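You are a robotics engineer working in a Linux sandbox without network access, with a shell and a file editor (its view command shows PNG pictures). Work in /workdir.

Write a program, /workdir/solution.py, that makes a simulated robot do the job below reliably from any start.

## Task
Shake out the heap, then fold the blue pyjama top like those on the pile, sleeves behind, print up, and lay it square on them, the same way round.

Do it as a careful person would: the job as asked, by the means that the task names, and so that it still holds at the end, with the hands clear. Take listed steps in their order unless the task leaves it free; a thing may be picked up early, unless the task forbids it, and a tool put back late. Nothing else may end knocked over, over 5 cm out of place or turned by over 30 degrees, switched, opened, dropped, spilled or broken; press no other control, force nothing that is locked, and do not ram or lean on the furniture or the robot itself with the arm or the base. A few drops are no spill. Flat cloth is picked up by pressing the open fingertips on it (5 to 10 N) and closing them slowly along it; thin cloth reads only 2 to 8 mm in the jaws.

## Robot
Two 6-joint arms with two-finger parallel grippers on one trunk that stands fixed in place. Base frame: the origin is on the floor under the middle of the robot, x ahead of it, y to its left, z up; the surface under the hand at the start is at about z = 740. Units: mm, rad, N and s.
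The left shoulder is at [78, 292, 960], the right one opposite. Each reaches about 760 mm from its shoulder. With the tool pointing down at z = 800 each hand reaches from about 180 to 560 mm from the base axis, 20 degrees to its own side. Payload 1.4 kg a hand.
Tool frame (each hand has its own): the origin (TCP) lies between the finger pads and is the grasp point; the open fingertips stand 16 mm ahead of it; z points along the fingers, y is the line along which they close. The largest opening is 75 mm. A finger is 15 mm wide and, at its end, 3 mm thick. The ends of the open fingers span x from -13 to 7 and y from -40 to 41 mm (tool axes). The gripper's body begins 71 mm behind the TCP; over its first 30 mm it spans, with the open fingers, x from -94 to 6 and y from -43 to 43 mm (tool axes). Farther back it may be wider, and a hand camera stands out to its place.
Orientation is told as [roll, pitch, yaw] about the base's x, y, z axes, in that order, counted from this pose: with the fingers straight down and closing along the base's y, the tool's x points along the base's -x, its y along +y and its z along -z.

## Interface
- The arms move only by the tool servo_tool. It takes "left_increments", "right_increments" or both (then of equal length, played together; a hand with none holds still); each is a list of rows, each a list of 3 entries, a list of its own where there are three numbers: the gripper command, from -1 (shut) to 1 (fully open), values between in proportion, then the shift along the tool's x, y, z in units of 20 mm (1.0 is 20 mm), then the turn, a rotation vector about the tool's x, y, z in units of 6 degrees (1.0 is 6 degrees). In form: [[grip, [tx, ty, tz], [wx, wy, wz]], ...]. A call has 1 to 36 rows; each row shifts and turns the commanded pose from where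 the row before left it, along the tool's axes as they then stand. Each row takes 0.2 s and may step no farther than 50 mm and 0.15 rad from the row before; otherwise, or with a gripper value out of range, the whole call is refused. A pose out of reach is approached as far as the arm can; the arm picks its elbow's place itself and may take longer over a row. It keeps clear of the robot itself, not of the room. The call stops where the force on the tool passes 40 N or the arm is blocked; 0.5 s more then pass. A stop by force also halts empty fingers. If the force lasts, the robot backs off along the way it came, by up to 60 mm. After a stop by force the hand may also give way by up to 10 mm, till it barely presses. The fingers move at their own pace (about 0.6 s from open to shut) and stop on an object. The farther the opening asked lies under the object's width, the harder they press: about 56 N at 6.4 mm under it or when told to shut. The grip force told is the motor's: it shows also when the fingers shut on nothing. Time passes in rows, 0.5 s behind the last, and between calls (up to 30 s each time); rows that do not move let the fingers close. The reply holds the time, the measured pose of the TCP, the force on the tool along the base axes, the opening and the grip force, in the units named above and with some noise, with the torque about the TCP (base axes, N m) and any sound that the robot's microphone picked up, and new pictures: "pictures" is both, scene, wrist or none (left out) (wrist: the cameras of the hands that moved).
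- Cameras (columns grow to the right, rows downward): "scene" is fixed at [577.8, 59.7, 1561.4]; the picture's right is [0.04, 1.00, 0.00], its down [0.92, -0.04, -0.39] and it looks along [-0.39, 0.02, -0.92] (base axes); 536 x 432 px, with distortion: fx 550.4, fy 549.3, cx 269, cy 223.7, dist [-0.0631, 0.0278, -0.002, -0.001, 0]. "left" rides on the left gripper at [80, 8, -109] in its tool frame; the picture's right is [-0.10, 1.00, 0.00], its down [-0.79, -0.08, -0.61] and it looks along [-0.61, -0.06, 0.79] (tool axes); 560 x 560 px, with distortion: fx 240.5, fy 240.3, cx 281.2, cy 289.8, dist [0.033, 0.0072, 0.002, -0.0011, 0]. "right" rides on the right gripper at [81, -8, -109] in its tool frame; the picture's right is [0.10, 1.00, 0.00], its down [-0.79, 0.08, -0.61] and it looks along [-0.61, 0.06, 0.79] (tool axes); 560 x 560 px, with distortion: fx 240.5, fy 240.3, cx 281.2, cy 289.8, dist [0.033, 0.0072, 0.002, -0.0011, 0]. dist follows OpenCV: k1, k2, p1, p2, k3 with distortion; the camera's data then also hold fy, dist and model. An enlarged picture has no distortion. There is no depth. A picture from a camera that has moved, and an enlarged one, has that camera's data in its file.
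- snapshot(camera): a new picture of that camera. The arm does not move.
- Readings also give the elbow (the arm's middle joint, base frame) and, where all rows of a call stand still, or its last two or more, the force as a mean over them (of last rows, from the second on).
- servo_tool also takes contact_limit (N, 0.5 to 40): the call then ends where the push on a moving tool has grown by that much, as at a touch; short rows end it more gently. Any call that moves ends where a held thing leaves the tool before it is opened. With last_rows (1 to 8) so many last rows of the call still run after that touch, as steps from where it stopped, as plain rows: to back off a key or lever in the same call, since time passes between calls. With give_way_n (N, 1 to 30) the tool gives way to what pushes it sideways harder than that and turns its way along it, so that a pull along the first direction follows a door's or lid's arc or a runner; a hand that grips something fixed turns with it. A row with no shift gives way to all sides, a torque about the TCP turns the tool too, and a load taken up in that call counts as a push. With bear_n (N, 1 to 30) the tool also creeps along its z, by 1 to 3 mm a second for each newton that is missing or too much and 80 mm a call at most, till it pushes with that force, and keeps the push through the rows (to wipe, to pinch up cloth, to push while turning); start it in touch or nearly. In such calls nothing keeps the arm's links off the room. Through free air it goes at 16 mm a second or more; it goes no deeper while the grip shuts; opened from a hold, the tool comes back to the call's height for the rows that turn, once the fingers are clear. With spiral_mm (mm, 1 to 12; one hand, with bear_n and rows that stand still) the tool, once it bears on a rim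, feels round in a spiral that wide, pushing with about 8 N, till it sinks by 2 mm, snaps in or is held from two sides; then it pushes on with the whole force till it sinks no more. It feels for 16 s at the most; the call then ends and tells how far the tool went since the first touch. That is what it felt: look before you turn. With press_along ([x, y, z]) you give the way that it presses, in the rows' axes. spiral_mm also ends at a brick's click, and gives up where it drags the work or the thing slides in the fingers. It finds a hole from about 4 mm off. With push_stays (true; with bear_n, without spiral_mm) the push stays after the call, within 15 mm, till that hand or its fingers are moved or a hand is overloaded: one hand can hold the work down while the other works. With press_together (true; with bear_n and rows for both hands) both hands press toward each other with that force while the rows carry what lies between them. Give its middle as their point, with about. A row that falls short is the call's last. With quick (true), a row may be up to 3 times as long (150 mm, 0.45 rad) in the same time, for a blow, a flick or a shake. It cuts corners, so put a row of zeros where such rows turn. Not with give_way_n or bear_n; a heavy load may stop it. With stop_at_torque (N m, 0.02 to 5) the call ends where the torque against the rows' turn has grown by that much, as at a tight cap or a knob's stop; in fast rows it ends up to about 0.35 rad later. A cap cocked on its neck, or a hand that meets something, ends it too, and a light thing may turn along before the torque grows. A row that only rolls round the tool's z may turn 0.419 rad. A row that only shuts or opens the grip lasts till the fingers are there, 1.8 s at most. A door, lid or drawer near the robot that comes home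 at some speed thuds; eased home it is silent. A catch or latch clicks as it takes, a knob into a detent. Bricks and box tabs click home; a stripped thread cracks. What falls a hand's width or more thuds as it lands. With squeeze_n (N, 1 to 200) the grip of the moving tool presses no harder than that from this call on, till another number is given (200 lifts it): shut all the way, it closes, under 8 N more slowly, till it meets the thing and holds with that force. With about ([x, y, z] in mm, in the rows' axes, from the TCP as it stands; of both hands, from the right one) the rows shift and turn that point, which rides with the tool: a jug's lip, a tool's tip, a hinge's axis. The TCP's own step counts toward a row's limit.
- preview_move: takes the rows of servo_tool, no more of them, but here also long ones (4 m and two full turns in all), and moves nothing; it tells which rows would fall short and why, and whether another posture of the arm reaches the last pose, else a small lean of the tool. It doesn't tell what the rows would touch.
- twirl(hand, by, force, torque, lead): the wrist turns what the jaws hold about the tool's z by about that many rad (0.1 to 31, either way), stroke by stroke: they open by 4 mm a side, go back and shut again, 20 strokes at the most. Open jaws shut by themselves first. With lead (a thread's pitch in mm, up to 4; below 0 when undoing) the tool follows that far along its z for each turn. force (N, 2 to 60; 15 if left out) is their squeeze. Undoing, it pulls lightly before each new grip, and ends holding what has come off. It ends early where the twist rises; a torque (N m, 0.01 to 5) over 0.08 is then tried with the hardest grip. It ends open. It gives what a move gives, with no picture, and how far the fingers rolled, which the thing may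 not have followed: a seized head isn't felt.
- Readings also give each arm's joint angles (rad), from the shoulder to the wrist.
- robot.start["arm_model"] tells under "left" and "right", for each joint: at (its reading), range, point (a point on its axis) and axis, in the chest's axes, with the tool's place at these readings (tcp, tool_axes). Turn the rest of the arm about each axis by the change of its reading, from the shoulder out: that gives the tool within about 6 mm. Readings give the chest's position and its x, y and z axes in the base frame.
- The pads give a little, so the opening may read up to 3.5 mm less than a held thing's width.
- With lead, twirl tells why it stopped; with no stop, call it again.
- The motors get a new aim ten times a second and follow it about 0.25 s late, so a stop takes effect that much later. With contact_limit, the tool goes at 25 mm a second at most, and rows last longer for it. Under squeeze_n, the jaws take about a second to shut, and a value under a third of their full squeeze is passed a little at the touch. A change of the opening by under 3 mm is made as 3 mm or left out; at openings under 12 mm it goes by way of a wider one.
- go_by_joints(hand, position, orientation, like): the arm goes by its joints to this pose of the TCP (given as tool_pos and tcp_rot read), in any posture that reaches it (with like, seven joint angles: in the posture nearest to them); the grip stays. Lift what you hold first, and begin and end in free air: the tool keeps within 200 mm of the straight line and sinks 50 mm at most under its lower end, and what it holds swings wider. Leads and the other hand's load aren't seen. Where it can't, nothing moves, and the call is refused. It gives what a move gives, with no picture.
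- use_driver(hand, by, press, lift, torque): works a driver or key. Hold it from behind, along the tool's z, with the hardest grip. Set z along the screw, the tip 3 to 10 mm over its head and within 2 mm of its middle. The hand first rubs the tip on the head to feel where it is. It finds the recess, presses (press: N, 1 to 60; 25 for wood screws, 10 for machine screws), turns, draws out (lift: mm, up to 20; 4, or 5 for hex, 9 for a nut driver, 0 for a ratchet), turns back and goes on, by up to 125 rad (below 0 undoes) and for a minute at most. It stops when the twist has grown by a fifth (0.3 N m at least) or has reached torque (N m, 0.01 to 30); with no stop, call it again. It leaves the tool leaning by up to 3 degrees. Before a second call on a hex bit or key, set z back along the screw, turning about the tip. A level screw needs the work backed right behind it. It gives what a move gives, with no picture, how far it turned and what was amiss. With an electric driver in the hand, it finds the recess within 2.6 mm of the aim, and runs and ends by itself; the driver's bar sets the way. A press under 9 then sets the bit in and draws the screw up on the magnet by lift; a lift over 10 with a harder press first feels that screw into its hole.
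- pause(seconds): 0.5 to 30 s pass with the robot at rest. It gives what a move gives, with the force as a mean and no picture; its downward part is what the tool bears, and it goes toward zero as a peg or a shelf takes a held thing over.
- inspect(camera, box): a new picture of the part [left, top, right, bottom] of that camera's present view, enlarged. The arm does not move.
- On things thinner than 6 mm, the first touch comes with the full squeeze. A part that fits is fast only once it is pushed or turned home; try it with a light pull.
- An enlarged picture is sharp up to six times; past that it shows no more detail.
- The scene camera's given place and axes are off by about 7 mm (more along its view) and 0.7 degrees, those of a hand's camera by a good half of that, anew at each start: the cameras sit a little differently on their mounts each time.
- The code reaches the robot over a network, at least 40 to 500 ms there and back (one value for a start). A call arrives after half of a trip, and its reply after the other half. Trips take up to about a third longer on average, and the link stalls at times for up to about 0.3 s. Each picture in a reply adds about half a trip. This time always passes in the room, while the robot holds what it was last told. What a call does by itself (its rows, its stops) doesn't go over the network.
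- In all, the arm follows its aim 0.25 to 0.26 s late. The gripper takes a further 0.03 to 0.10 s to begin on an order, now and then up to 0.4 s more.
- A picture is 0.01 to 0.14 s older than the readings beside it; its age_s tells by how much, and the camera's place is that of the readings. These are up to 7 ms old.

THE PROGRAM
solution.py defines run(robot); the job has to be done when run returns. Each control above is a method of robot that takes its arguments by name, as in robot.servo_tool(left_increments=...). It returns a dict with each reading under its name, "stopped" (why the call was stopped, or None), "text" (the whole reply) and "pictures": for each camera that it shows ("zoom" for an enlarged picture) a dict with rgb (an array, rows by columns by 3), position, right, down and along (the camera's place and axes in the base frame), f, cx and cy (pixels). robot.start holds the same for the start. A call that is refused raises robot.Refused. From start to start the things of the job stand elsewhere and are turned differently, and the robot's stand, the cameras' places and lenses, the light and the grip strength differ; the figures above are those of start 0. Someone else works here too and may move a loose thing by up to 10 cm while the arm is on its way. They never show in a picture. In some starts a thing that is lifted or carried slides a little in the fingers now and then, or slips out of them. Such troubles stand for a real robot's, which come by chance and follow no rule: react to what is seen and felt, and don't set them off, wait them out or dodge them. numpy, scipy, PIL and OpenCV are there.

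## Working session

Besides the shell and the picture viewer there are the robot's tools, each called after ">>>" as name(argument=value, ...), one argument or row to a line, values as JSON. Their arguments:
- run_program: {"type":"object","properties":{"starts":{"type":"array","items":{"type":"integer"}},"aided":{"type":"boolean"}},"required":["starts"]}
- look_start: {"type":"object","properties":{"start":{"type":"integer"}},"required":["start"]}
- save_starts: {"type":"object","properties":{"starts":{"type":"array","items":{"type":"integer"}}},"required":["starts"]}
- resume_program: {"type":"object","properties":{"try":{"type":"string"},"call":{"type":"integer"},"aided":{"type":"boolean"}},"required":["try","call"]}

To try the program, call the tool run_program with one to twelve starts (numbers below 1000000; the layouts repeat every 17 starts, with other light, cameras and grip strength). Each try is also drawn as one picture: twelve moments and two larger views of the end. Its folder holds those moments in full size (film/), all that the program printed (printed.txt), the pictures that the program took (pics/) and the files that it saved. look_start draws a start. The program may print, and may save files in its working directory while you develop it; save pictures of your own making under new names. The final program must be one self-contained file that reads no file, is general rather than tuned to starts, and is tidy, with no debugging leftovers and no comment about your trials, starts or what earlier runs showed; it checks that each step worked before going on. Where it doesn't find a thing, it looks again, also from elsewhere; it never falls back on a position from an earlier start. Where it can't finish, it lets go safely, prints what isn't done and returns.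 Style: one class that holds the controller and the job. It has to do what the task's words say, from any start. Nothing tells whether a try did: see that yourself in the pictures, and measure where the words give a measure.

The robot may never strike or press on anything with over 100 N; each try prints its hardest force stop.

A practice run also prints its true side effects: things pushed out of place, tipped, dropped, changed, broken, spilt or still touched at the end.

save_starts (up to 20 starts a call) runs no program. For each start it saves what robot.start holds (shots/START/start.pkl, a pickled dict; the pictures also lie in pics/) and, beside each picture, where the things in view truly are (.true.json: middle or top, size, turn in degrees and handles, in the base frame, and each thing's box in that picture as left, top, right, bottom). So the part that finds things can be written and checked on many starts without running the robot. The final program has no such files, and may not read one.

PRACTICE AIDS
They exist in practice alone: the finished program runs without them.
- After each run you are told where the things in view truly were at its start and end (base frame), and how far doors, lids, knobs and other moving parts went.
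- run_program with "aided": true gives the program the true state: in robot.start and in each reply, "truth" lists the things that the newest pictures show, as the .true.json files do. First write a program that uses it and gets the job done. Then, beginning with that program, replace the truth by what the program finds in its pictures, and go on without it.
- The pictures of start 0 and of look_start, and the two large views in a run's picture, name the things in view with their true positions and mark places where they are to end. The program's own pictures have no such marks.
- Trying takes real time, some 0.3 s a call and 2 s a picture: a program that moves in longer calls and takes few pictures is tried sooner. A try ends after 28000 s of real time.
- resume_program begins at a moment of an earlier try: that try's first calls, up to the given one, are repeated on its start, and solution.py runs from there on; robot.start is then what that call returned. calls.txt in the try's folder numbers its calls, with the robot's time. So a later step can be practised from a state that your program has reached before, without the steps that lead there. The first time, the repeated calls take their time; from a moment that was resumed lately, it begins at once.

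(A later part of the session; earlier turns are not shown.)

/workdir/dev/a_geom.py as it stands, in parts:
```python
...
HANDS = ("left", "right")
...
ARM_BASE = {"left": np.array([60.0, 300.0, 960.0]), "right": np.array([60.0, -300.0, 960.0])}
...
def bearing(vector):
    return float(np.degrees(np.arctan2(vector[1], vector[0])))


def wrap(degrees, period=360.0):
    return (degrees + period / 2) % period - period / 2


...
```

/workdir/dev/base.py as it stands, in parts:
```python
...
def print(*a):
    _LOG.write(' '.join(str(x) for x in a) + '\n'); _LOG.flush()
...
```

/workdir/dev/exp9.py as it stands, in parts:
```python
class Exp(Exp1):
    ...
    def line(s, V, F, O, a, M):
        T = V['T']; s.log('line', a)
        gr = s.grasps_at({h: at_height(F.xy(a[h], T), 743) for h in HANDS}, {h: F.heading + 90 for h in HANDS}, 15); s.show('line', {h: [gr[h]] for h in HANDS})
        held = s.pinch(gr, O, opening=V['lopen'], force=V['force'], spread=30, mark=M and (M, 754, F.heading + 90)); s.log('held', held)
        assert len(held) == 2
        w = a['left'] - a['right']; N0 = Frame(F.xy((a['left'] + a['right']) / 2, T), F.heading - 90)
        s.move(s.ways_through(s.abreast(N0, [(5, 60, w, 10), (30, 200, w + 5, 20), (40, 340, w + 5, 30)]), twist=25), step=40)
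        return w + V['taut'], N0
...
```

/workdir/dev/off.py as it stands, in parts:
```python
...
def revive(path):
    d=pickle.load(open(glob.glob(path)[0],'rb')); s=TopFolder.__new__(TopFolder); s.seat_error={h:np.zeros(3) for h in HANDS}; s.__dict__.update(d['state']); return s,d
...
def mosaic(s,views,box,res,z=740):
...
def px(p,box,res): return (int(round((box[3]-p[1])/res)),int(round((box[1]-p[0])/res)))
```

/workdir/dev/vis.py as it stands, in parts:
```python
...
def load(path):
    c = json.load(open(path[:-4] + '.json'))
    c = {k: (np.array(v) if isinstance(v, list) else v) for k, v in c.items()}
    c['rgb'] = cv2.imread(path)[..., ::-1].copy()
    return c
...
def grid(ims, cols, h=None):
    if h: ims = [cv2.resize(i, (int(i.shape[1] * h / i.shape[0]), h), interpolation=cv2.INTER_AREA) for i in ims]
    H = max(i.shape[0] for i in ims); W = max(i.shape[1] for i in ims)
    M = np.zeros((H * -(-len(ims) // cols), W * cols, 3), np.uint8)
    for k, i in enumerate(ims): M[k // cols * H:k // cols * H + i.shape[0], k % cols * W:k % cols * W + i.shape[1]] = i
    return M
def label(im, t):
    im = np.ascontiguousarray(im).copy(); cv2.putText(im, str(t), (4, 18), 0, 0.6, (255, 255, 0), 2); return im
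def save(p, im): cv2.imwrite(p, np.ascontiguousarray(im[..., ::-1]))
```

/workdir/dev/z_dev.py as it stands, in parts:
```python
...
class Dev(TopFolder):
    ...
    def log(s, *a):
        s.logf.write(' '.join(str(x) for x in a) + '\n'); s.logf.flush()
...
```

```bash
cd /workdir; cat dev/fake.py dev/st.py dev/off.py dev/show.py; ls runs | tail -15; ls runs/023_start14
```

```text
"""dry run of solution.py against a kinematic stand-in with recorded pictures (catches crashes only)"""
import sys, os, pickle, numpy as np
from scipy.spatial.transform import Rotation as Rot
N=int(sys.argv[1]); d=f'/workdir/tmp/dry_start{N}'; os.makedirs(d,exist_ok=True); os.chdir(d)
G={}; exec(compile(open('/workdir/solution.py').read(),'solution.py','exec'),G)
import cv2
st=pickle.load(open(f'/workdir/shots/{N%17}/start.pkl','rb')); R0=np.diag([-1.,1,-1])
class Fake:
    class Refused(Exception): pass
    def __init__(s):
        s.start=st; s.p={h:(np.array(st[h+'_tool_pos']),Rot.from_euler('xyz',st[h+'_tcp_rot']).as_matrix()@R0) for h in ('left','right')}; s.t=0; s.g=dict(left=75,right=75)
    def rep(s,cams=()):
        r=dict(st,text='',stopped=None,t=s.t,pictures={c:st['pictures'][c] for c in cams},truth=list(PILE))
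        for h,(p,R) in s.p.items(): r[h+'_tool_pos']=p.tolist(); r[h+'_tcp_rot']=Rot.from_matrix(R@R0).as_euler('xyz').tolist(); r[h+'_finger_gap']=max(3,s.g[h])
        return r
    def servo_tool(s,pictures=None,quick=False,**k):
        for h in s.p:
            rows=k.get(h+'_increments')
            if not rows: continue
            assert len(rows)<=36; p,R=s.p[h]
            for g,t,w in rows:
                assert np.linalg.norm(t)*20<=(150 if quick else 50) and np.linalg.norm(w)*np.radians(6)<=(.45 if quick else .15),(t,w)
                p=p+R@np.array(t)*20; R=R@Rot.from_rotvec(np.array(w)*np.radians(6)).as_matrix(); s.g[h]=(g+1)*37.5
                q=G['joints_for'](h,(p,R))
                if q is None or (q<G['JOINT_MIN']).any() or (q>G['JOINT_MAX']).any(): print('ROW OUT',s.t,h,p.round(),None if q is None else q.round(2))
            s.p[h]=p,R; n=len(rows)
        s.t+=n*.2+.5
        return s.rep(dict(both=('scene','left','right'),wrist=('left','right'),scene=('scene',)).get(pictures,()))
    def snapshot(s,camera): return s.rep([camera])
def sil(self,views,g,z):
    P=g.points(z); x,y=P[...,0],P[...,1]+10; self.k=getattr(self,'k',0)+1
    if self.k==1: return ((x-450+y-80)/90)**2+((x-450-y+80)/160)**2<1
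    if self.k==2: return (x>350)&(x<560)&(abs(y)<150)
    a,b=np.meshgrid(g.s,g.t,indexing='ij'); shirt=((a>np.maximum(0.53*(abs(b)-53),0))&(a<428)&(abs(b)<153))|((a>90)&(a<180)&(abs(b)<220))
    return shirt if self.k==3 else shirt&(a<228) if z==748 else shirt&(abs(b)<93)
T=G["TopFolder"]; T.print_frame=lambda s,v,near,z:G['Frame'](G['Frame'](near,180 if z<750 else 125).xy(-165,10),180 if z<750 else 125); T.silhouette=sil; T.calibrate=lambda s,v:None; T.locate=lambda s,v:v; T.find_lines=lambda s,v:v; T.outline_shift=lambda s,*a:(np.zeros(2),1.)
f=Fake(); P=dict(zip(range(17),[(519,-519,-94),(-82,-829,-107),(49,-592,-162),(375,-511,-121),(423,-600,-116),(341,-684,-100),(440,-460,-86),(52,-578,-103),(491,-574,-64),(800,-260,-50),(543,-655,-90),(456,-610,-63),(498,-571,-90),(501,-613,-68),(480,-676,-114),(409,-653,-103),(3,-598,-129)]))[N%17]; PILE=[dict(name='orange',centre=P[:2],yaw=P[2])]
E=G['Exp']; old=E.draw_pile; old2=E.push_plan
def draw(s,Q,goal): r=old(s,Q,goal); PILE[0]=dict(PILE[0],centre=list(goal.origin),yaw=goal.heading-90); return r
def plan(s,Q,home): r=old2(s,Q,home); PILE[0]=dict(PILE[0],centre=list(r[1].origin),yaw=r[1].heading-90); return r
E.draw_pile=draw; E.push_plan=plan
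G['run'](f); print(N,'ok t',round(f.t))
exec(open('/workdir/dev/off.py').read())
# usage: st.py run 'starts|*' 'name[:i],...' [res] [cols]   (i = index among the dumps of that name)
run=sys.argv[1]; starts=sys.argv[2].split(',') if sys.argv[2]!='*' else sorted([d.split('start')[1] for d in glob.glob(f'runs/{run}_start*')],key=lambda k:int(k.split('_')[0])); names=sys.argv[3].split(','); res=float(sys.argv[4]) if len(sys.argv)>4 else 2
ims=[]
for k in starts:
    for n in names:
        n,_,i=n.partition(':'); fs=sorted(glob.glob(f'runs/{run}_start{k}/[0-9]*_{n}.pkl'))
        if i: fs=fs[int(i):][:1]
        if not fs: ims.append(np.zeros((10,10,3),np.uint8)); continue
        for f in fs:
            s,d=revive(f); F=Frame(*d['frame']); sr,tr,z,k_=((-70,300),(-185,185),785 if n=='pile' else 800,.711) if n in('end','pile') else ((200,720),(-260,260),744,1) if n=='flap' else ((-146,374),(-260,260),750,1) if n=='hem' else ((-50,470),(-260,260),744,1)
            g=Frame(F.origin,F.heading,sr,tr,res*k_); P=g.points(z); acc=0; W=0
            for v in d['views']:
                u,w=s.project(v,P); ok=cv2.remap((~s.colours(v)[2]).astype(np.uint8),u,w,cv2.INTER_NEAREST)*1e9/np.linalg.norm(P-v['position'],axis=-1)**3; ok=(ok/10)**16+1e-60*(u>0)
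                acc=acc+cv2.remap(v['rgb'],u,w,cv2.INTER_CUBIC)*ok[...,None]; W=W+ok
            im=((acc/np.maximum(W,1e-90)[...,None]).clip(0,2)**0.8*235).clip(0,255).astype(np.uint8)
            c=lambda a,b:(int((b-tr[0])/g.cell),int((a-sr[0])/g.cell))
            if n!='flap': cv2.rectangle(im,c(0,-95),c(229,95),(255,60,60),1)
            ims.append(label(im[::-1,::-1],f'{k} {os.path.basename(f)[:-4]}'))
save('tmp/a.png',grid(ims,int(sys.argv[5]) if len(sys.argv)>5 else 6))
import sys, glob, pickle, time, os; sys.path.insert(0,'/workdir/dev')
from vis import grid, label, save
src=''.join(open(f).read() for f in sorted(glob.glob('/workdir/dev/[a-y]_*.py'))); exec(compile(src,'core','exec'))
np.set_printoptions(precision=1, suppress=True, linewidth=200)
def revive(path):
    d=pickle.load(open(glob.glob(path)[0],'rb')); s=TopFolder.__new__(TopFolder); s.seat_error={h:np.zeros(3) for h in HANDS}; s.__dict__.update(d['state']); return s,d
def plane(box,res,z):
    X,Y=np.meshgrid(np.arange(box[1],box[0],-res),np.arange(box[3],box[2],-res),indexing='ij'); return np.stack([X,Y,np.full(X.shape,z)],-1).astype(float)
def mosaic(s,views,box,res,z=740):
    P=plane(box,res,z); acc=np.zeros(P.shape); W=np.zeros(P.shape[:2])
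    for v in views:
        u,w=s.project(v,P); im=cv2.remap(v['rgb'],u,w,cv2.INTER_LINEAR)*190
        ok=cv2.erode(((v['rgb'].max(-1)>0.36)|(v['rgb'].max(-1)>1.5*v['rgb'].min(-1)+0.02)).astype(np.uint8),np.ones((5,5)))
        ok=cv2.remap(ok,u,w,cv2.INTER_NEAREST)*1e9/np.linalg.norm(P-v['position'],axis=-1)**3
        acc+=im*ok[...,None]; W+=ok
    return (acc/np.maximum(W,1e-6)[...,None]).clip(0,255).astype(np.uint8)

def u8(v): return (v['rgb']*190).clip(0,255).astype(np.uint8)
def top(s,v,box,res,z=742): return cv2.remap(u8(v),*s.project(v,plane(box,res,z)),cv2.INTER_LINEAR)
def px(p,box,res): return (int(round((box[3]-p[1])/res)),int(round((box[1]-p[0])/res)))
import sys; sys.path.insert(0,'dev')
from vis import *
# usage: show.py cols height pattern[:slice] ...
cols,h=int(sys.argv[1]),int(sys.argv[2]); sel=[]
for a in sys.argv[3:]:
    pat,_,sl=a.partition('@'); fs=sorted(glob.glob('runs/'+pat))
    if sl: fs=eval('np.atleast_1d(np.array(fs)[%s])'%sl)
    sel+=list(fs)
save('tmp/a.png',grid([label(cv2.imread(f)[...,::-1],f[9:].replace('/pics','').replace('.png','').replace('start','')) for f in sel],cols,h=h))
022_start5
022_start6
022_start8
023_start11
023_start13
023_start14
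023_start15
023_start20
023_start22
023_start28
023_start3
023_start4
023_start5
023_start6
023_start8
01_flap.pkl
02_flat.pkl
03_pile.pkl
04_hem.pkl
05_end.pkl
calls.txt
film
film.png
log.txt
pics
printed.txt
solution.py
```

```bash
cd /workdir; export OMP_NUM_THREADS=1; python3 dev/st.py 023 '14,22,4,6' 'flap,flat,hem,pile,end' 2 5; cat runs/023_start14/log.txt | cut -c1-260 | tail -80
```

```text
t 43.1 real 296  | l [343 238 842] e[-3  0 -6] F[-1  1 -3] g30.0 | r [ 343 -261  841] e[-2  0 -6] F[ 0 -1 -3] g29.6
t 45.7 real 300  | l [ 246  152 1110] e[ 2 -1 -4] F[ 2 -1  1] g30.0 | r [ 241 -165 1110] e[ 1 -1 -5] F[ 0  0 -3] g29.6
   T {'name': 'blue pyjama top', 'centre': [440.0, -11.0, 747.0], 'corners': [[346.0, -257.0, 749.0], [639.0, -154.0, 742.0], [624.0, 160.0, 742.0], [364.0, 224.0, 756.0]], 'top_z': 770.0, 'own_corners': [[624.0, 160.0, 742.0], [639.0, -154.0, 742.0], [353.0, 
hem [array([616., 130.]), array([ 618., -132.])] 262.00763347658403
t 49.8 real 305  | l [606 121 829] e[-3 -2  5] F[-7  2 -1] g35.1 | r [ 609 -144  829] e[-5  0  3] F[-8 -2  0] g34.7
shift left [3. 9.] [1.7 9.1] 0.97
shift right [16.  6.] [6.7 3.6] 0.95
t 51.7 real 309  | l [601 130 781] e[ -6  -2 -11] F[ 7 -2 -1] g35.1 | r [ 609 -141  781] e[ 2  1 10] F[2 0 1] g34.7
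t 53.1 real 317  | l [606 132 747] e[ 1 -4 15] F[-7  2  4] g35.1 | r [ 608 -142  747] e[ 5  1 13] F[8 2 2] g34.3
t 54.8 real 327  | l [606 132 734] e[10 -7 27] F[-4  0  4] g2.0 | r [ 608 -142  733] e[12  5 26] F[-6 -1  5] g2.7
held {'left': array([1.7, 9.1]), 'right': array([6.7, 3.6])}
t 57.6 real 349  | l [ 447  118 1156] e[  2  -3 -10] F[ 4 -2  2] g2.0 | r [ 447 -138 1156] e[ 3  1 -9] F[ 2  1 -1] g2.7
t 58.8 real 356  | l [ 445  129 1234] e[ 0 -5 -1] F[ 2 -1  2] g2.0 | r [ 445 -149 1234] e[-1  4  1] F[-2 -1 -5] g2.7
width 272.00763347658403 262.2493739336695
t 60.4 real 364  | l [ 445  129 1234] e[-1 -4  4] F[-4  1 -8] g2.3 | r [ 445 -149 1234] e[-1  5  3] F[-2 -2 -3] g2.7
B tilt/closing {'left': [(88, 86), (76, 87), (57, 86), (46, 84), (34, 82), (13, 80)], 'right': [(86, 94), (76, 93), (57, 94), (46, 96), (34, 98), (13, 100)]} gap 102
t 63.6 real 385  | l [ 699  127 1202] e[-5 -5 -1] F[-6  2 -4] g2.3 | r [ 699 -147 1202] e[-6  7 -4] F[-7 -2 -4] g2.7
t 68.9 real 421  | l [306 127 771] e[ 8 -9  6] F[ 2 -1  2] g2.3 | r [ 306 -147  771] e[8 7 5] F[0 0 2] g2.7
t 69.9 real 427  | l [306 127 771] e[ 4 -6  5] F[-1  0  1] g25.4 | r [ 306 -147  771] e[8 7 4] F[0 0 1] g24.6
t 71.8 real 436  | l [309 136 842] e[-4  0 -7] F[-2  0 -2] g25.4 | r [ 309 -156  842] e[-3  0 -5] F[-4  0 -2] g24.6
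t 74.1 real 439  | l [ 300  136 1110] e[ 2 -1 -5] F[ 0  1 -2] g25.4 | r [ 296 -150 1110] e[ 2  1 -4] F[ 0 -2 -3] g24.6
   T {'name': 'blue pyjama top', 'centre': [486.0, -9.0, 746.0], 'corners': [[299.0, -153.0, 759.0], [601.0, -202.0, 746.0], [599.0, 209.0, 742.0], [307.0, 156.0, 749.0]], 'top_z': 772.0, 'own_corners': [[338.0, 138.0, 750.0], [330.0, -144.0, 746.0], [593.0, -
FLAT heading 176 top 11.0 end 396.0 neck (array([14., -3.]), [[364, -142], [354, 140], [88, 172], [106, -218]]) sides [[-151, 159], [-152, 158], [-153, 156], [-153, 155]]
mid {'left': (217, np.float64(-133.95580265613395)), 'right': (217, np.float64(138.0466092173422))}
mid tilt/closing {'left': [(7, 0)], 'right': [(7, 173)]} gap 102
t 77.9 real 444  | l [484 126 829] e[-5  2  3] F[-5  2 -1] g36.3 | r [ 466 -156  829] e[-3 -2  4] F[-5 -1  0] g35.5
shift left [-4.  3.] [-4.   1.9] 0.96
shift right [0. 4.] [-0.1  2.7] 0.99
t 79.9 real 446  | l [480 129 781] e[ 1 -1  7] F[ 0 -1  2] g36.3 | r [ 466 -155  781] e[2 0 8] F[0 0 2] g35.5
t 81.3 real 452  | l [479 130 747] e[ 1 -2 14] F[-1 -1  5] g36.3 | r [ 464 -154  747] e[ 2 -1 12] F[-2 -1  4] g35.5
t 83.4 real 466  | l [479 130 738] e[ 4 -3 21] F[-1  0  7] g2.3 | r [ 464 -154  739] e[ 4  0 19] F[-2 -1  5] g2.0
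held {'left': array([-4. ,  1.9]), 'right': array([-0.1,  2.7])}
t 85.9 real 483  | l [ 478  132 1046] e[ -1  -1 -13] F[-2  3 -4] g2.3 | r [ 459 -161 1046] e[  1   0 -11] F[ 0  0 -2] g2.0
t 86.9 real 489  | l [ 478  132 1046] e[-1 -2  0] F[ 0  1 -1] g2.3 | r [ 459 -161 1046] e[-1 -1 -2] F[-6 -3 -4] g2.0
width 282.00241187347615 280.66265786646153
C tilt/closing {'left': [(59, -56), (49, -54), (39, -44), (27, -35), (21, -31)], 'right': [(44, 122), (45, 120), (37, 120), (26, 120), (21, 119)]} gap 45
t 90.0 real 507  | l [ 736   69 1002] e[-6 -3  0] F[-2  0  0] g2.3 | r [ 504 -105 1006] e[-1  0  4] F[ 0 -1  0] g2.0
t 93.6 real 531  | l [582 293 770] e[ 7 -6  9] F[ 0 -1  1] g2.0 | r [349 124 769] e[ 7 -1  6] F[-2 -5  1] g2.0
t 94.6 real 536  | l [582 293 770] e[ 6 -5  8] F[0 0 1] g25.0 | r [349 124 769] e[7 0 6] F[-2 -3  1] g25.0
t 95.8 real 540  | l [585 294 841] e[1 0 4] F[-5  0  1] g25.0 | r [350 123 842] e[  1  -5 -10] F[ 4  4 -2] g25.0
t 99.8 real 544  | l [ 290  300 1090] e[3 1 1] F[1 0 2] g25.0
t 104.9 real 547  | r [ 441 -645  849] e[ 1 -2  3] F[ 1 -2  1] g74.5
t 106.1 real 548  | r [ 442 -645  804] e[ 0 -1  6] F[-4  2  1] g74.5
t 107.5 real 550  | r [ 442 -645  767] e[ 4 -5 28] F[ 5 -4  9] g74.5
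t 113.5 real 560  | r [ 469 -165  766] e[ 13 -18  24] F[ 6 -4 10] g74.5
t 114.5 real 561  | r [ 460 -152  766] e[ 16 -18  25] F[ 3 -4 11] g74.5
t 116.1 real 564  | r [ 476 -170  861] e[-1 -3 -8] F[ 2  0 -2] g74.5
drawn True
t 118.8 real 566  | r [ 353 -237 1060] e[5 1 0] F[3 1 1] g74.5
   T {'name': 'blue pyjama top', 'centre': [533.0, 142.0, 749.0], 'corners': [[375.0, -7.0, 749.0], [708.0, 136.0, 756.0], [606.0, 312.0, 757.0], [347.0, 124.0, 753.0]], 'top_z': 779.0, 'own_corners': [[695.0, 130.0, 742.0], [487.0, 55.0, 742.0], [386.0, 3.0, 
   T {'name': 'folded orange pyjama top', 'centre': [472.0, -206.0, 771.0], 'size': [189.0, 229.0, 21.0], 'yaw': -157.0, 'tilt': 0, 'foot_top_z': [761.0, 782.0]}
   T {'name': 'folded green pyjama top', 'centre': [474.0, -204.0, 750.0], 'size': [189.0, 229.0, 21.0], 'yaw': -160.0, 'tilt': 0, 'foot_top_z': [738.0, 762.0]}
t 120.9 real 569  | l [ 283  219 1110] e[ 0  0 -1] F[-1  3 -2] g25.0 | r [ 336  -46 1110] e[-2 -2  1] F[-4 -5 -5] g74.5
   T {'name': 'blue pyjama top', 'centre': [533.0, 142.0, 749.0], 'corners': [[375.0, -7.0, 749.0], [708.0, 136.0, 756.0], [606.0, 312.0, 757.0], [347.0, 124.0, 753.0]], 'top_z': 779.0, 'own_corners': [[695.0, 130.0, 742.0], [487.0, 55.0, 742.0], [386.0, 3.0, 
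skew 1
HALF L 226 neck (array([ 19., -17.]), [[36, -141], [82, 75], [91, 188], [134, -199]]) fold ends -163.0 153.0 packet [   4. -212.] [228. 202.]
line {'right': np.float64(55.515897438574314), 'left': np.float64(205.95501153458562)}
line tilt/closing {'left': [(15, 33)], 'right': [(26, -158)]} gap 45
t 124.5 real 574  | l [402 156 830] e[2 2 5] F[-1  0  2] g33.9 | r [488  13 830] e[1 0 6] F[-12  -6  -2] g34.3
mark [-7.2  2.1] 0.1
shift left [-9.  0.] [-5.7 -0.4] 0.96
shift right [0. 3.] [0.7 1.7] 1.0
t 126.6 real 577  | l [394 160 782] e[2 1 5] F[1 0 0] g33.9 | r [492   8 782] e[ 1  1 10] F[-1  0  1] g34.3
t 128.5 real 586  | l [393 159 748] e[ 3  1 12] F[-1  1  8] g33.9 | r [491   8 748] e[ 3  4 14] F[-2 -1  2] g33.5
t 134.5 real 617  | l [393 159 746] e[ 6 -2 14] F[-3  2  9] g6.2 | r [491   8 732] e[11  9 28] F[-3 -1  6] g5.1
held {'left': array([-5.7, -0.4]), 'right': array([0.7, 1.7])}
t 137.5 real 630  | l [ 430  180 1097] e[-1 -2 -5] F[-2  1 -4] g3.5 | r [ 514   32 1093] e[ -1  -1 -17] F[-3 -3 -5] g4.7
t 140.2 real 644  | l [ 346 -146 1142] e[-3  2  0] F[-3  5 -5] g3.5 | r [ 410 -309 1141] e[ 2  2 -5] F[ 0  1 -2] g4.7
width 156.4391140960113 158.64997328883695
rev tilt/closing {'left': [(49, 38), (44, 39), (47, 40), (45, 40), (40, 36), (42, 41), (40, 40)], 'right': [(26, -158), (28, -158), (38, -159), (39, -159), (38, -158), (52, -162), (49, -166)]} gap 44
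t 146.8 real 694  | l [ 348 -151  813] e[ 2 -1 10] F[1 1 2] g3.1 | r [ 413 -310  810] e[3 0 4] F[-1  2  2] g3.1
t 147.8 real 702  | l [ 348 -151  813] e[ 2 -1 10] F[ 1 -1  2] g25.4 | r [ 413 -310  810] e[2 1 4] F[-1  2  1] g25.0
t 148.9 real 709  | l [ 330 -146  836] e[ 0 -1 -8] F[ 3 -9 -2] g25.4 | r [ 396 -324  831] e[-3  3 -3] F[ 1  0 -4] g25.0
t 150.5 real 714  | l [ 325 -118  912] e[-1 -2  3] F[-7 10 -4] g25.4 | r [ 413 -346  906] e[-1 -1  0] F[-5  0 -1] g25.0
t 154.2 real 717  | l [ 290  300 1090] e[5 0 1] F[ 2 -1  2] g25.4
t 157.4 real 720  | r [ 345 -235 1060] e[ 2 -1 -4] F[3 0 0] g25.0
   T {'name': 'blue pyjama top', 'centre': [467.0, -179.0, 797.0], 'corners': [[433.0, -319.0, 802.0], [588.0, -263.0, 793.0], [494.0, -54.0, 793.0], [358.0, -143.0, 805.0]], 'top_z': 822.0, 'own_corners': [[471.0, -233.0, 795.0], [481.0, -272.0, 793.0], [504.
   T {'name': 'folded orange pyjama top', 'centre': [472.0, -206.0, 771.0], 'size': [189.0, 229.0, 21.0], 'yaw': -157.0, 'tilt': 0, 'foot_top_z': [761.0, 782.0]}
SCORE corners [[89, -80], [98, 85], [-131, 80], [-103, -80]] neck [91. 29.] top 822.0 own [[24, -11], [64, -18], [25, 24], [-42, -53]]
home [ 480. -676.] -24.0 at [ 472. -206.] -67.0
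```

View /workdir/tmp/a.png

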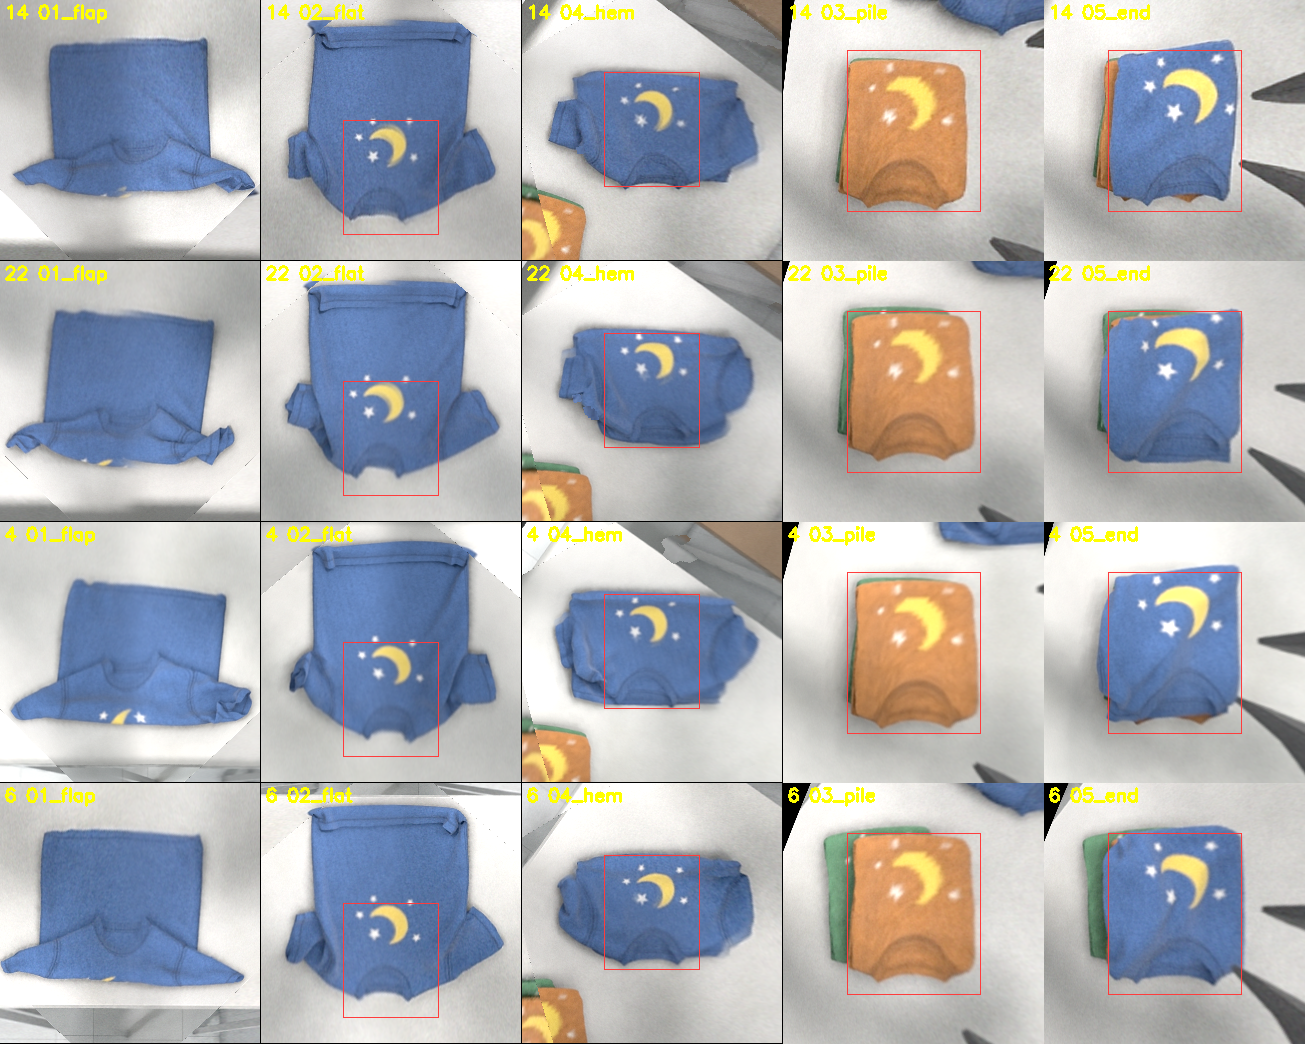

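View /workdir/runs/023_start14/film.png

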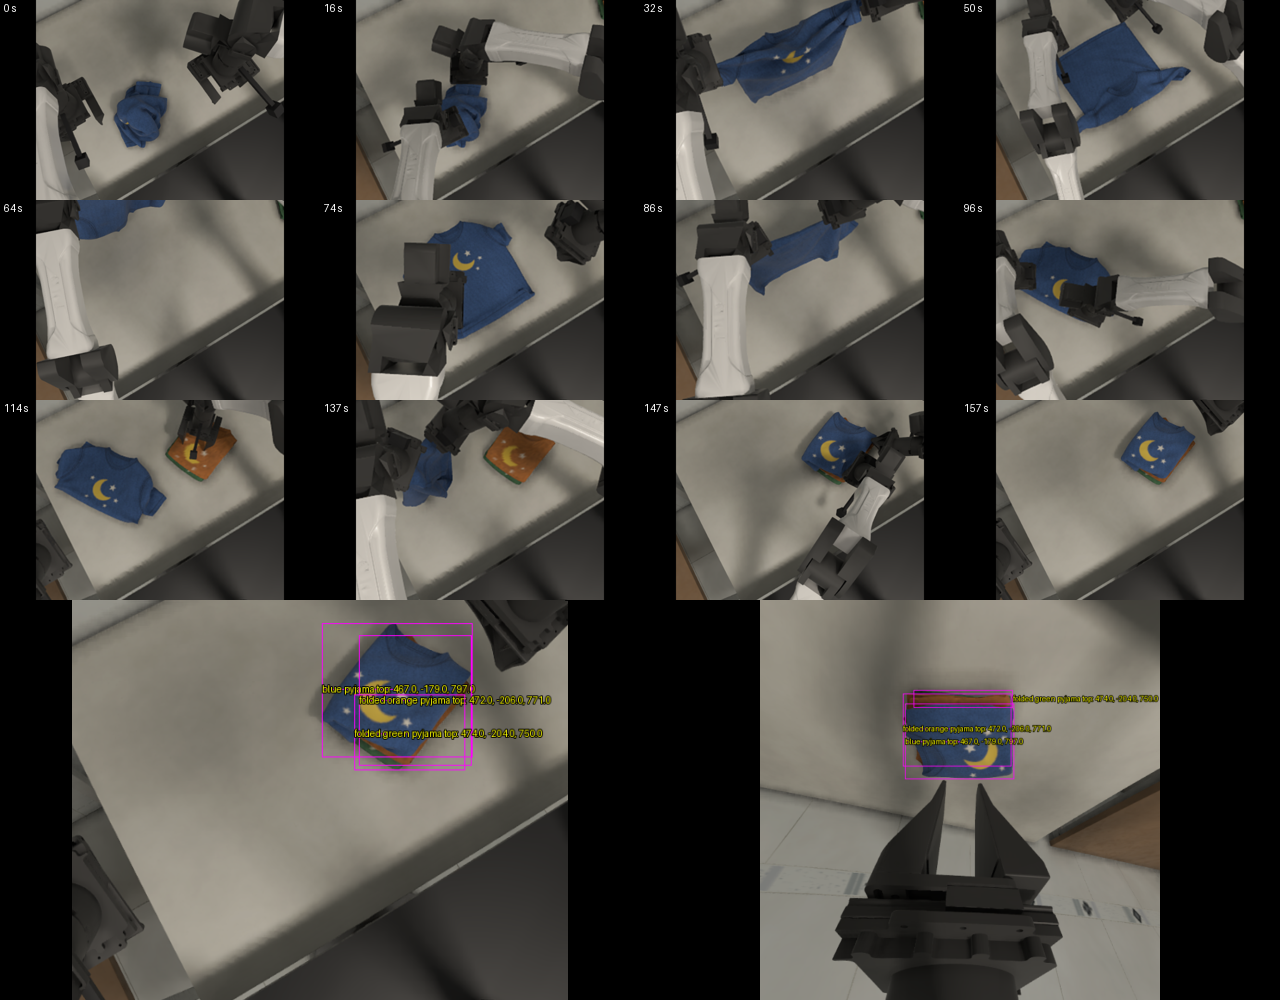

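```bash
cd /workdir; export OMP_NUM_THREADS=1; cat > tmp/shear.py <<'E'
import glob,re,ast,numpy as np
for f in sorted(glob.glob('runs/02[0-3]_start*/log.txt')):
    L=open(f).read().split('\n')
    i=[k for k,l in enumerate(L) if l.startswith('drawn')]
    if not i: continue
    i=i[0]; o=g=None
    for l in L[i:i+8]:
        if 'T {' in l:
            t=ast.literal_eval(l.strip()[2:])
            if 'orange' in t['name'] and not o:o=t
            if 'green' in t['name'] and not g:g=t
    if o and g: print(f[5:-8],np.subtract(o['centre'],g['centre'])[:2],o['yaw']-g['yaw'],o['centre'][:2],o['yaw'],[re.sub(r'.*\| r','',l)[:-6] for l in L[i-4:i-2]])
E
python3 tmp/shear.py; for s in 0 3 6 11; do python3 -c "
import json,glob
for f in glob.glob('shots/$s/pics/*.true.json'):
    d=json.load(open(f))
    for t in (d if isinstance(d,list) else d.get('things',[])):
        if 'folded' in t['name']: print($s,t['name'],t['centre'],t['yaw'])
"; done; cat runs/023_start6/printed.txt | head -30
```

```text
020_start11 [ 2. -9.] 3.0 [440.0, -219.0] -75.0 [' [ 452 -609  765] e[ 1 -6 30] F[ 2 -2  8]', ' [ 427 -214  764] e[ 24 -17  25] F[ 5 -3 11]']
020_start13 [ 1. -8.] 2.0 [435.0, -221.0] -78.0 [' [ 479 -599  770] e[ 5  1 24] F[ 4 -1  7]', ' [ 413 -199  769] e[ 21 -13  21] F[ 8 -2  9]']
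020_start14 [ 2. -6.] 3.0 [428.0, -215.0] -111.0 [' [ 442 -644  768] e[ 4 -6 28] F[ 1 -2  6]', ' [ 389 -181  767] e[ 29 -13  23] F[ 5 -3 11]']
020_start15 [1. 1.] 2.0 [441.0, -219.0] -95.0 [' [ 405 -651  767] e[ 5 -4 30] F[ 6 -6 11]', ' [ 427 -208  766] e[ 28 -16  25] F[ 6 -3 12]']
020_start20 [4. 0.] 3.0 [437.0, -205.0] -106.0 [' [ 373 -509  766] e[ 6 -4 24] F[-2  1 14]', ' [ 427 -198  766] e[ 13 -10  24] F[-4 -5 10]']
020_start22 [2. 2.] 2.0 [446.0, -216.0] -95.0 [' [ 338 -682  764] e[ 3 -7 29] F[0 0 8]', ' [ 427 -209  764] e[ 25 -18  25] F[ 4 -4 12]']
020_start28 [10.  3.] 2.0 [436.0, -220.0] -74.0 [' [ 452 -609  765] e[ 3 -4 30] F[ 1 -1  8]', ' [ 427 -214  764] e[ 25 -18  25] F[ 5 -4 11]']
020_start3 [ 2. -2.] 2.0 [437.0, -204.0] -107.0 [' [ 372 -510  767] e[ 5 -2 25] F[ 0 -1 11]', ' [ 427 -198  766] e[13 -8 24] F[-4 -5 10]']
020_start4 [2. 0.] 2.0 [440.0, -202.0] -103.0 [' [ 420 -598  764] e[ 5 -4 28] F[ 1 -2 10]', ' [ 427 -202  764] e[ 26 -13  25] F[ 7 -4 11]']
020_start5 [2. 2.] 3.0 [447.0, -217.0] -94.0 [' [ 338 -682  765] e[ 4 -7 26] F[ 0 -1 11]', ' [ 427 -209  765] e[ 25 -19  24] F[ 4 -5 11]']
020_start6 [ 1. -3.] 2.0 [441.0, -216.0] -88.0 [' [ 436 -459  764] e[ 6 -3 26] F[0 1 9]', ' [ 427 -214  764] e[ 22 -13  26] F[ 4 -4 12]']
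020_start8 [11.  9.] 2.0 [440.0, -219.0] -72.0 [' [ 486 -573  768] e[ 5 -3 26] F[ 3 -3  8]', ' [ 427 -214  767] e[ 26 -16  24] F[ 6 -3 10]']
021_start11 [ 2. -8.] 2.0 [440.0, -225.0] -75.0 [' [ 452 -608  765] e[ 2 -5 29] F[-1  0  8]', ' [ 427 -220  765] e[ 24 -16  24] F[ 5 -4 11]']
021_start13 [ 4. -3.] 2.0 [487.0, -230.0] -148.0 [' [ 478 -601  770] e[ 1 -6 25] F[-1 -2  7]', ' [ 489 -189  769] e[ 14 -14  23] F[ 3 -3  9]']
021_start14 [ 2. -5.] 3.0 [433.0, -219.0] -108.0 [' [ 442 -644  768] e[ 4 -6 27] F[ 3 -3  8]', ' [ 389 -188  767] e[ 30 -12  23] F[ 6 -3 12]']
021_start15 [2. 1.] 2.0 [445.0, -225.0] -94.0 [' [ 405 -651  764] e[ 4 -5 32] F[-2  2 10]', ' [ 427 -215  764] e[ 29 -17  27] F[ 6 -3 12]']
021_start22 [ 2. -4.] 3.0 [494.0, -224.0] -147.0 [' [ 338 -683  764] e[ 3 -4 28] F[ 1 -1  8]', ' [ 479 -207  764] e[ 14 -21  26] F[ 4 -6 12]']
021_start28 [ 2. -5.] 2.0 [475.0, -211.0] -141.0 [' [ 452 -610  765] e[ 3 -3 29] F[ 1 -1  8]', ' [ 480 -207  765] e[ 16 -17  26] F[ 4 -4 12]']
021_start4 [ 4. -4.] 2.0 [481.0, -215.0] -148.0 [' [ 419 -599  764] e[ 6 -4 27] F[ 1  0 10]', ' [ 478 -208  764] e[ 15 -20  25] F[ 5 -4 12]']
021_start5 [2. 1.] 3.0 [443.0, -221.0] -94.0 [' [ 338 -682  764] e[ 5 -6 29] F[-2  1  7]', ' [ 427 -216  764] e[ 25 -18  25] F[ 4 -5 12]']
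021_start6 [ 3. -5.] 3.0 [490.0, -223.0] -141.0 [' [ 436 -460  764] e[ 4 -3 26] F[ 0  0 10]', ' [ 478 -207  764] e[  7 -17  25] F[ 4 -4 12]']
021_start8 [29.  5.] -2.0 [494.0, -205.0] -129.0 [' [ 486 -575  767] e[ 4 -2 26] F[ 6 -5 10]', ' [ 479 -207  767] e[ 14 -15  25] F[-1 -4 12]']
022_start11 [ 3. -6.] 2.0 [482.0, -219.0] -143.0 [' [ 452 -610  765] e[ 3 -6 30] F[-3  0  8]', ' [ 480 -207  764] e[ 16 -16  27] F[ 8 -5 12]']
022_start13 [ 2. -4.] 2.0 [489.0, -226.0] -146.0 [' [ 478 -601  765] e[ 3 -3 29] F[0 0 8]', ' [ 489 -189  764] e[ 18 -15  27] F[ 0 -4 11]']
022_start14 [8. 8.] 1.0 [474.0, -204.0] -157.0 [' [ 442 -645  767] e[ 4 -5 27] F[ 1 -3  9]', ' [ 469 -165  767] e[ 15 -20  24] F[ 5 -4 11]']
022_start15 [ 2. -5.] 2.0 [489.0, -203.0] -140.0 [' [ 405 -652  767] e[ 4 -4 30] F[ 4 -5 11]', ' [ 479 -207  766] e[ 15 -20  27] F[ 4 -5 11]']
022_start22 [12. -4.] 1.0 [494.0, -227.0] -148.0 [' [ 338 -683  764] e[ 3 -6 28] F[-2  3  9]', ' [ 479 -207  764] e[ 13 -20  26] F[ 4 -4 12]']
022_start28 [ 2. -6.] 3.0 [477.0, -214.0] -141.0 [' [ 452 -610  765] e[ 2 -4 29] F[ 0  0 10]', ' [ 480 -207  764] e[ 16 -17  26] F[ 2 -4 13]']
022_start3 [ 2. -4.] 3.0 [483.0, -215.0] -149.0 [' [ 371 -510  765] e[ 2 -6 26] F[-2  0 15]', ' [ 478 -208  765] e[  6 -16  26] F[-4 -3 10]']
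022_start5 [ 7. -5.] 2.0 [497.0, -225.0] -148.0 [' [ 338 -683  764] e[ 3 -7 28] F[-2  1  9]', ' [ 479 -207  764] e[ 14 -20  26] F[ 4 -5 12]']
022_start6 [8. 2.] 1.0 [491.0, -223.0] -139.0 [' [ 436 -460  765] e[ 5 -3 25] F[ 0 -1 12]', ' [ 478 -207  764] e[  8 -18  25] F[ 4 -4 12]']
023_start11 [ 2. -6.] 3.0 [476.0, -212.0] -142.0 [' [ 452 -610  765] e[ 5 -3 29] F[ 2 -3 10]', ' [ 480 -207  765] e[ 16 -18  26] F[ 3 -6 12]']
023_start14 [-2. -2.] 3.0 [472.0, -206.0] -157.0 [' [ 442 -645  767] e[ 4 -5 28] F[ 5 -4  9]', ' [ 469 -165  766] e[ 13 -18  24] F[ 6 -4 10]']
023_start15 [ 2. -5.] 2.0 [488.0, -203.0] -141.0 [' [ 405 -652  764] e[ 4 -2 33] F[ 4 -4 11]', ' [ 479 -207  764] e[ 14 -18  28] F[ 6 -4 10]']
023_start20 [ 2. -4.] 3.0 [479.0, -212.0] -148.0 [' [ 372 -509  766] e[ 5 -3 25] F[-1  0 13]', ' [ 478 -208  766] e[  6 -16  24] F[-8 -4 10]']
023_start22 [15. -2.] 1.0 [495.0, -224.0] -147.0 [' [ 338 -683  764] e[ 3 -5 28] F[ 0 -1 10]', ' [ 479 -207  764] e[ 14 -21  26] F[ 4 -4 11]']
023_start28 [ 8. -6.] 1.0 [481.0, -214.0] -140.0 [' [ 452 -610  765] e[ 5 -5 29] F[-2  0  9]', ' [ 480 -207  765] e[ 16 -15  26] F[ 4 -4 13]']
023_start3 [ 2. -4.] 2.0 [479.0, -214.0] -148.0 [' [ 371 -510  765] e[ 5 -2 26] F[ 1  0 14]', ' [ 478 -208  764] e[  6 -14  25] F[-5 -4  9]']
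023_start4 [ 2. -4.] 2.0 [480.0, -217.0] -149.0 [' [ 419 -599  765] e[ 4 -4 28] F[1 0 8]', ' [ 478 -208  765] e[ 12 -20  24] F[ 5 -4 11]']
023_start5 [ 3. -4.] 3.0 [492.0, -224.0] -147.0 [' [ 338 -683  764] e[ 5 -4 28] F[-2  2  8]', ' [ 479 -207  764] e[ 12 -18  26] F[ 4 -4 11]']
023_start6 [32. 11.] -6.0 [489.0, -222.0] -142.0 [' [ 436 -460  764] e[ 5 -1 25] F[-4  1 13]', ' [ 478 -207  764] e[  8 -17  26] F[ 7 -5 11]']
```

```bash
cd /workdir; export OMP_NUM_THREADS=1; cat > tmp/tb.py <<'E'
exec(open('/workdir/dev/off.py').read())
ims=[]; box=(-350,1150,-1250,750); res=6
for k in (0,6,1,2,7,9,16,12):
    s,d=revive(f'tmp/sv{k}.pkl'); views=[v for v in d['views'] if v['camera']!='scene']
    im=mosaic(s,views,box,res).copy()
    for v in views:
        a,b,l=v['lines']; E=[]
        for r in (a,b):
            r=r@v['rotation'].T; t=(740-v['position'][2])/np.minimum(r[:,2],-1e-3); E.append(v['position'][:2]+r[:,:2]*t[:,None])
        for p,q in zip(*E):
            if max(abs(p).max(),abs(q).max())<1500 and abs(wrap(bearing(q-p)-s.room_yaw,90))<3: cv2.line(im,px(p,box,res),px(q,box,res),(255,0,0) if v['camera']=='left' else (0,160,0),1)
    for h in HANDS: cv2.circle(im,px(ARM_BASE[h],box,res),4,(0,0,0),-1)
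    ims.append(label(im,f'{k} {s.room_yaw:.1f} n{len(views)}'))
save('tmp/a.png',grid(ims,4))
print(d.keys())
E
python3 tmp/tb.py
```

```text
dict_keys(['state', 'views', 'truth', 'truths'])
```

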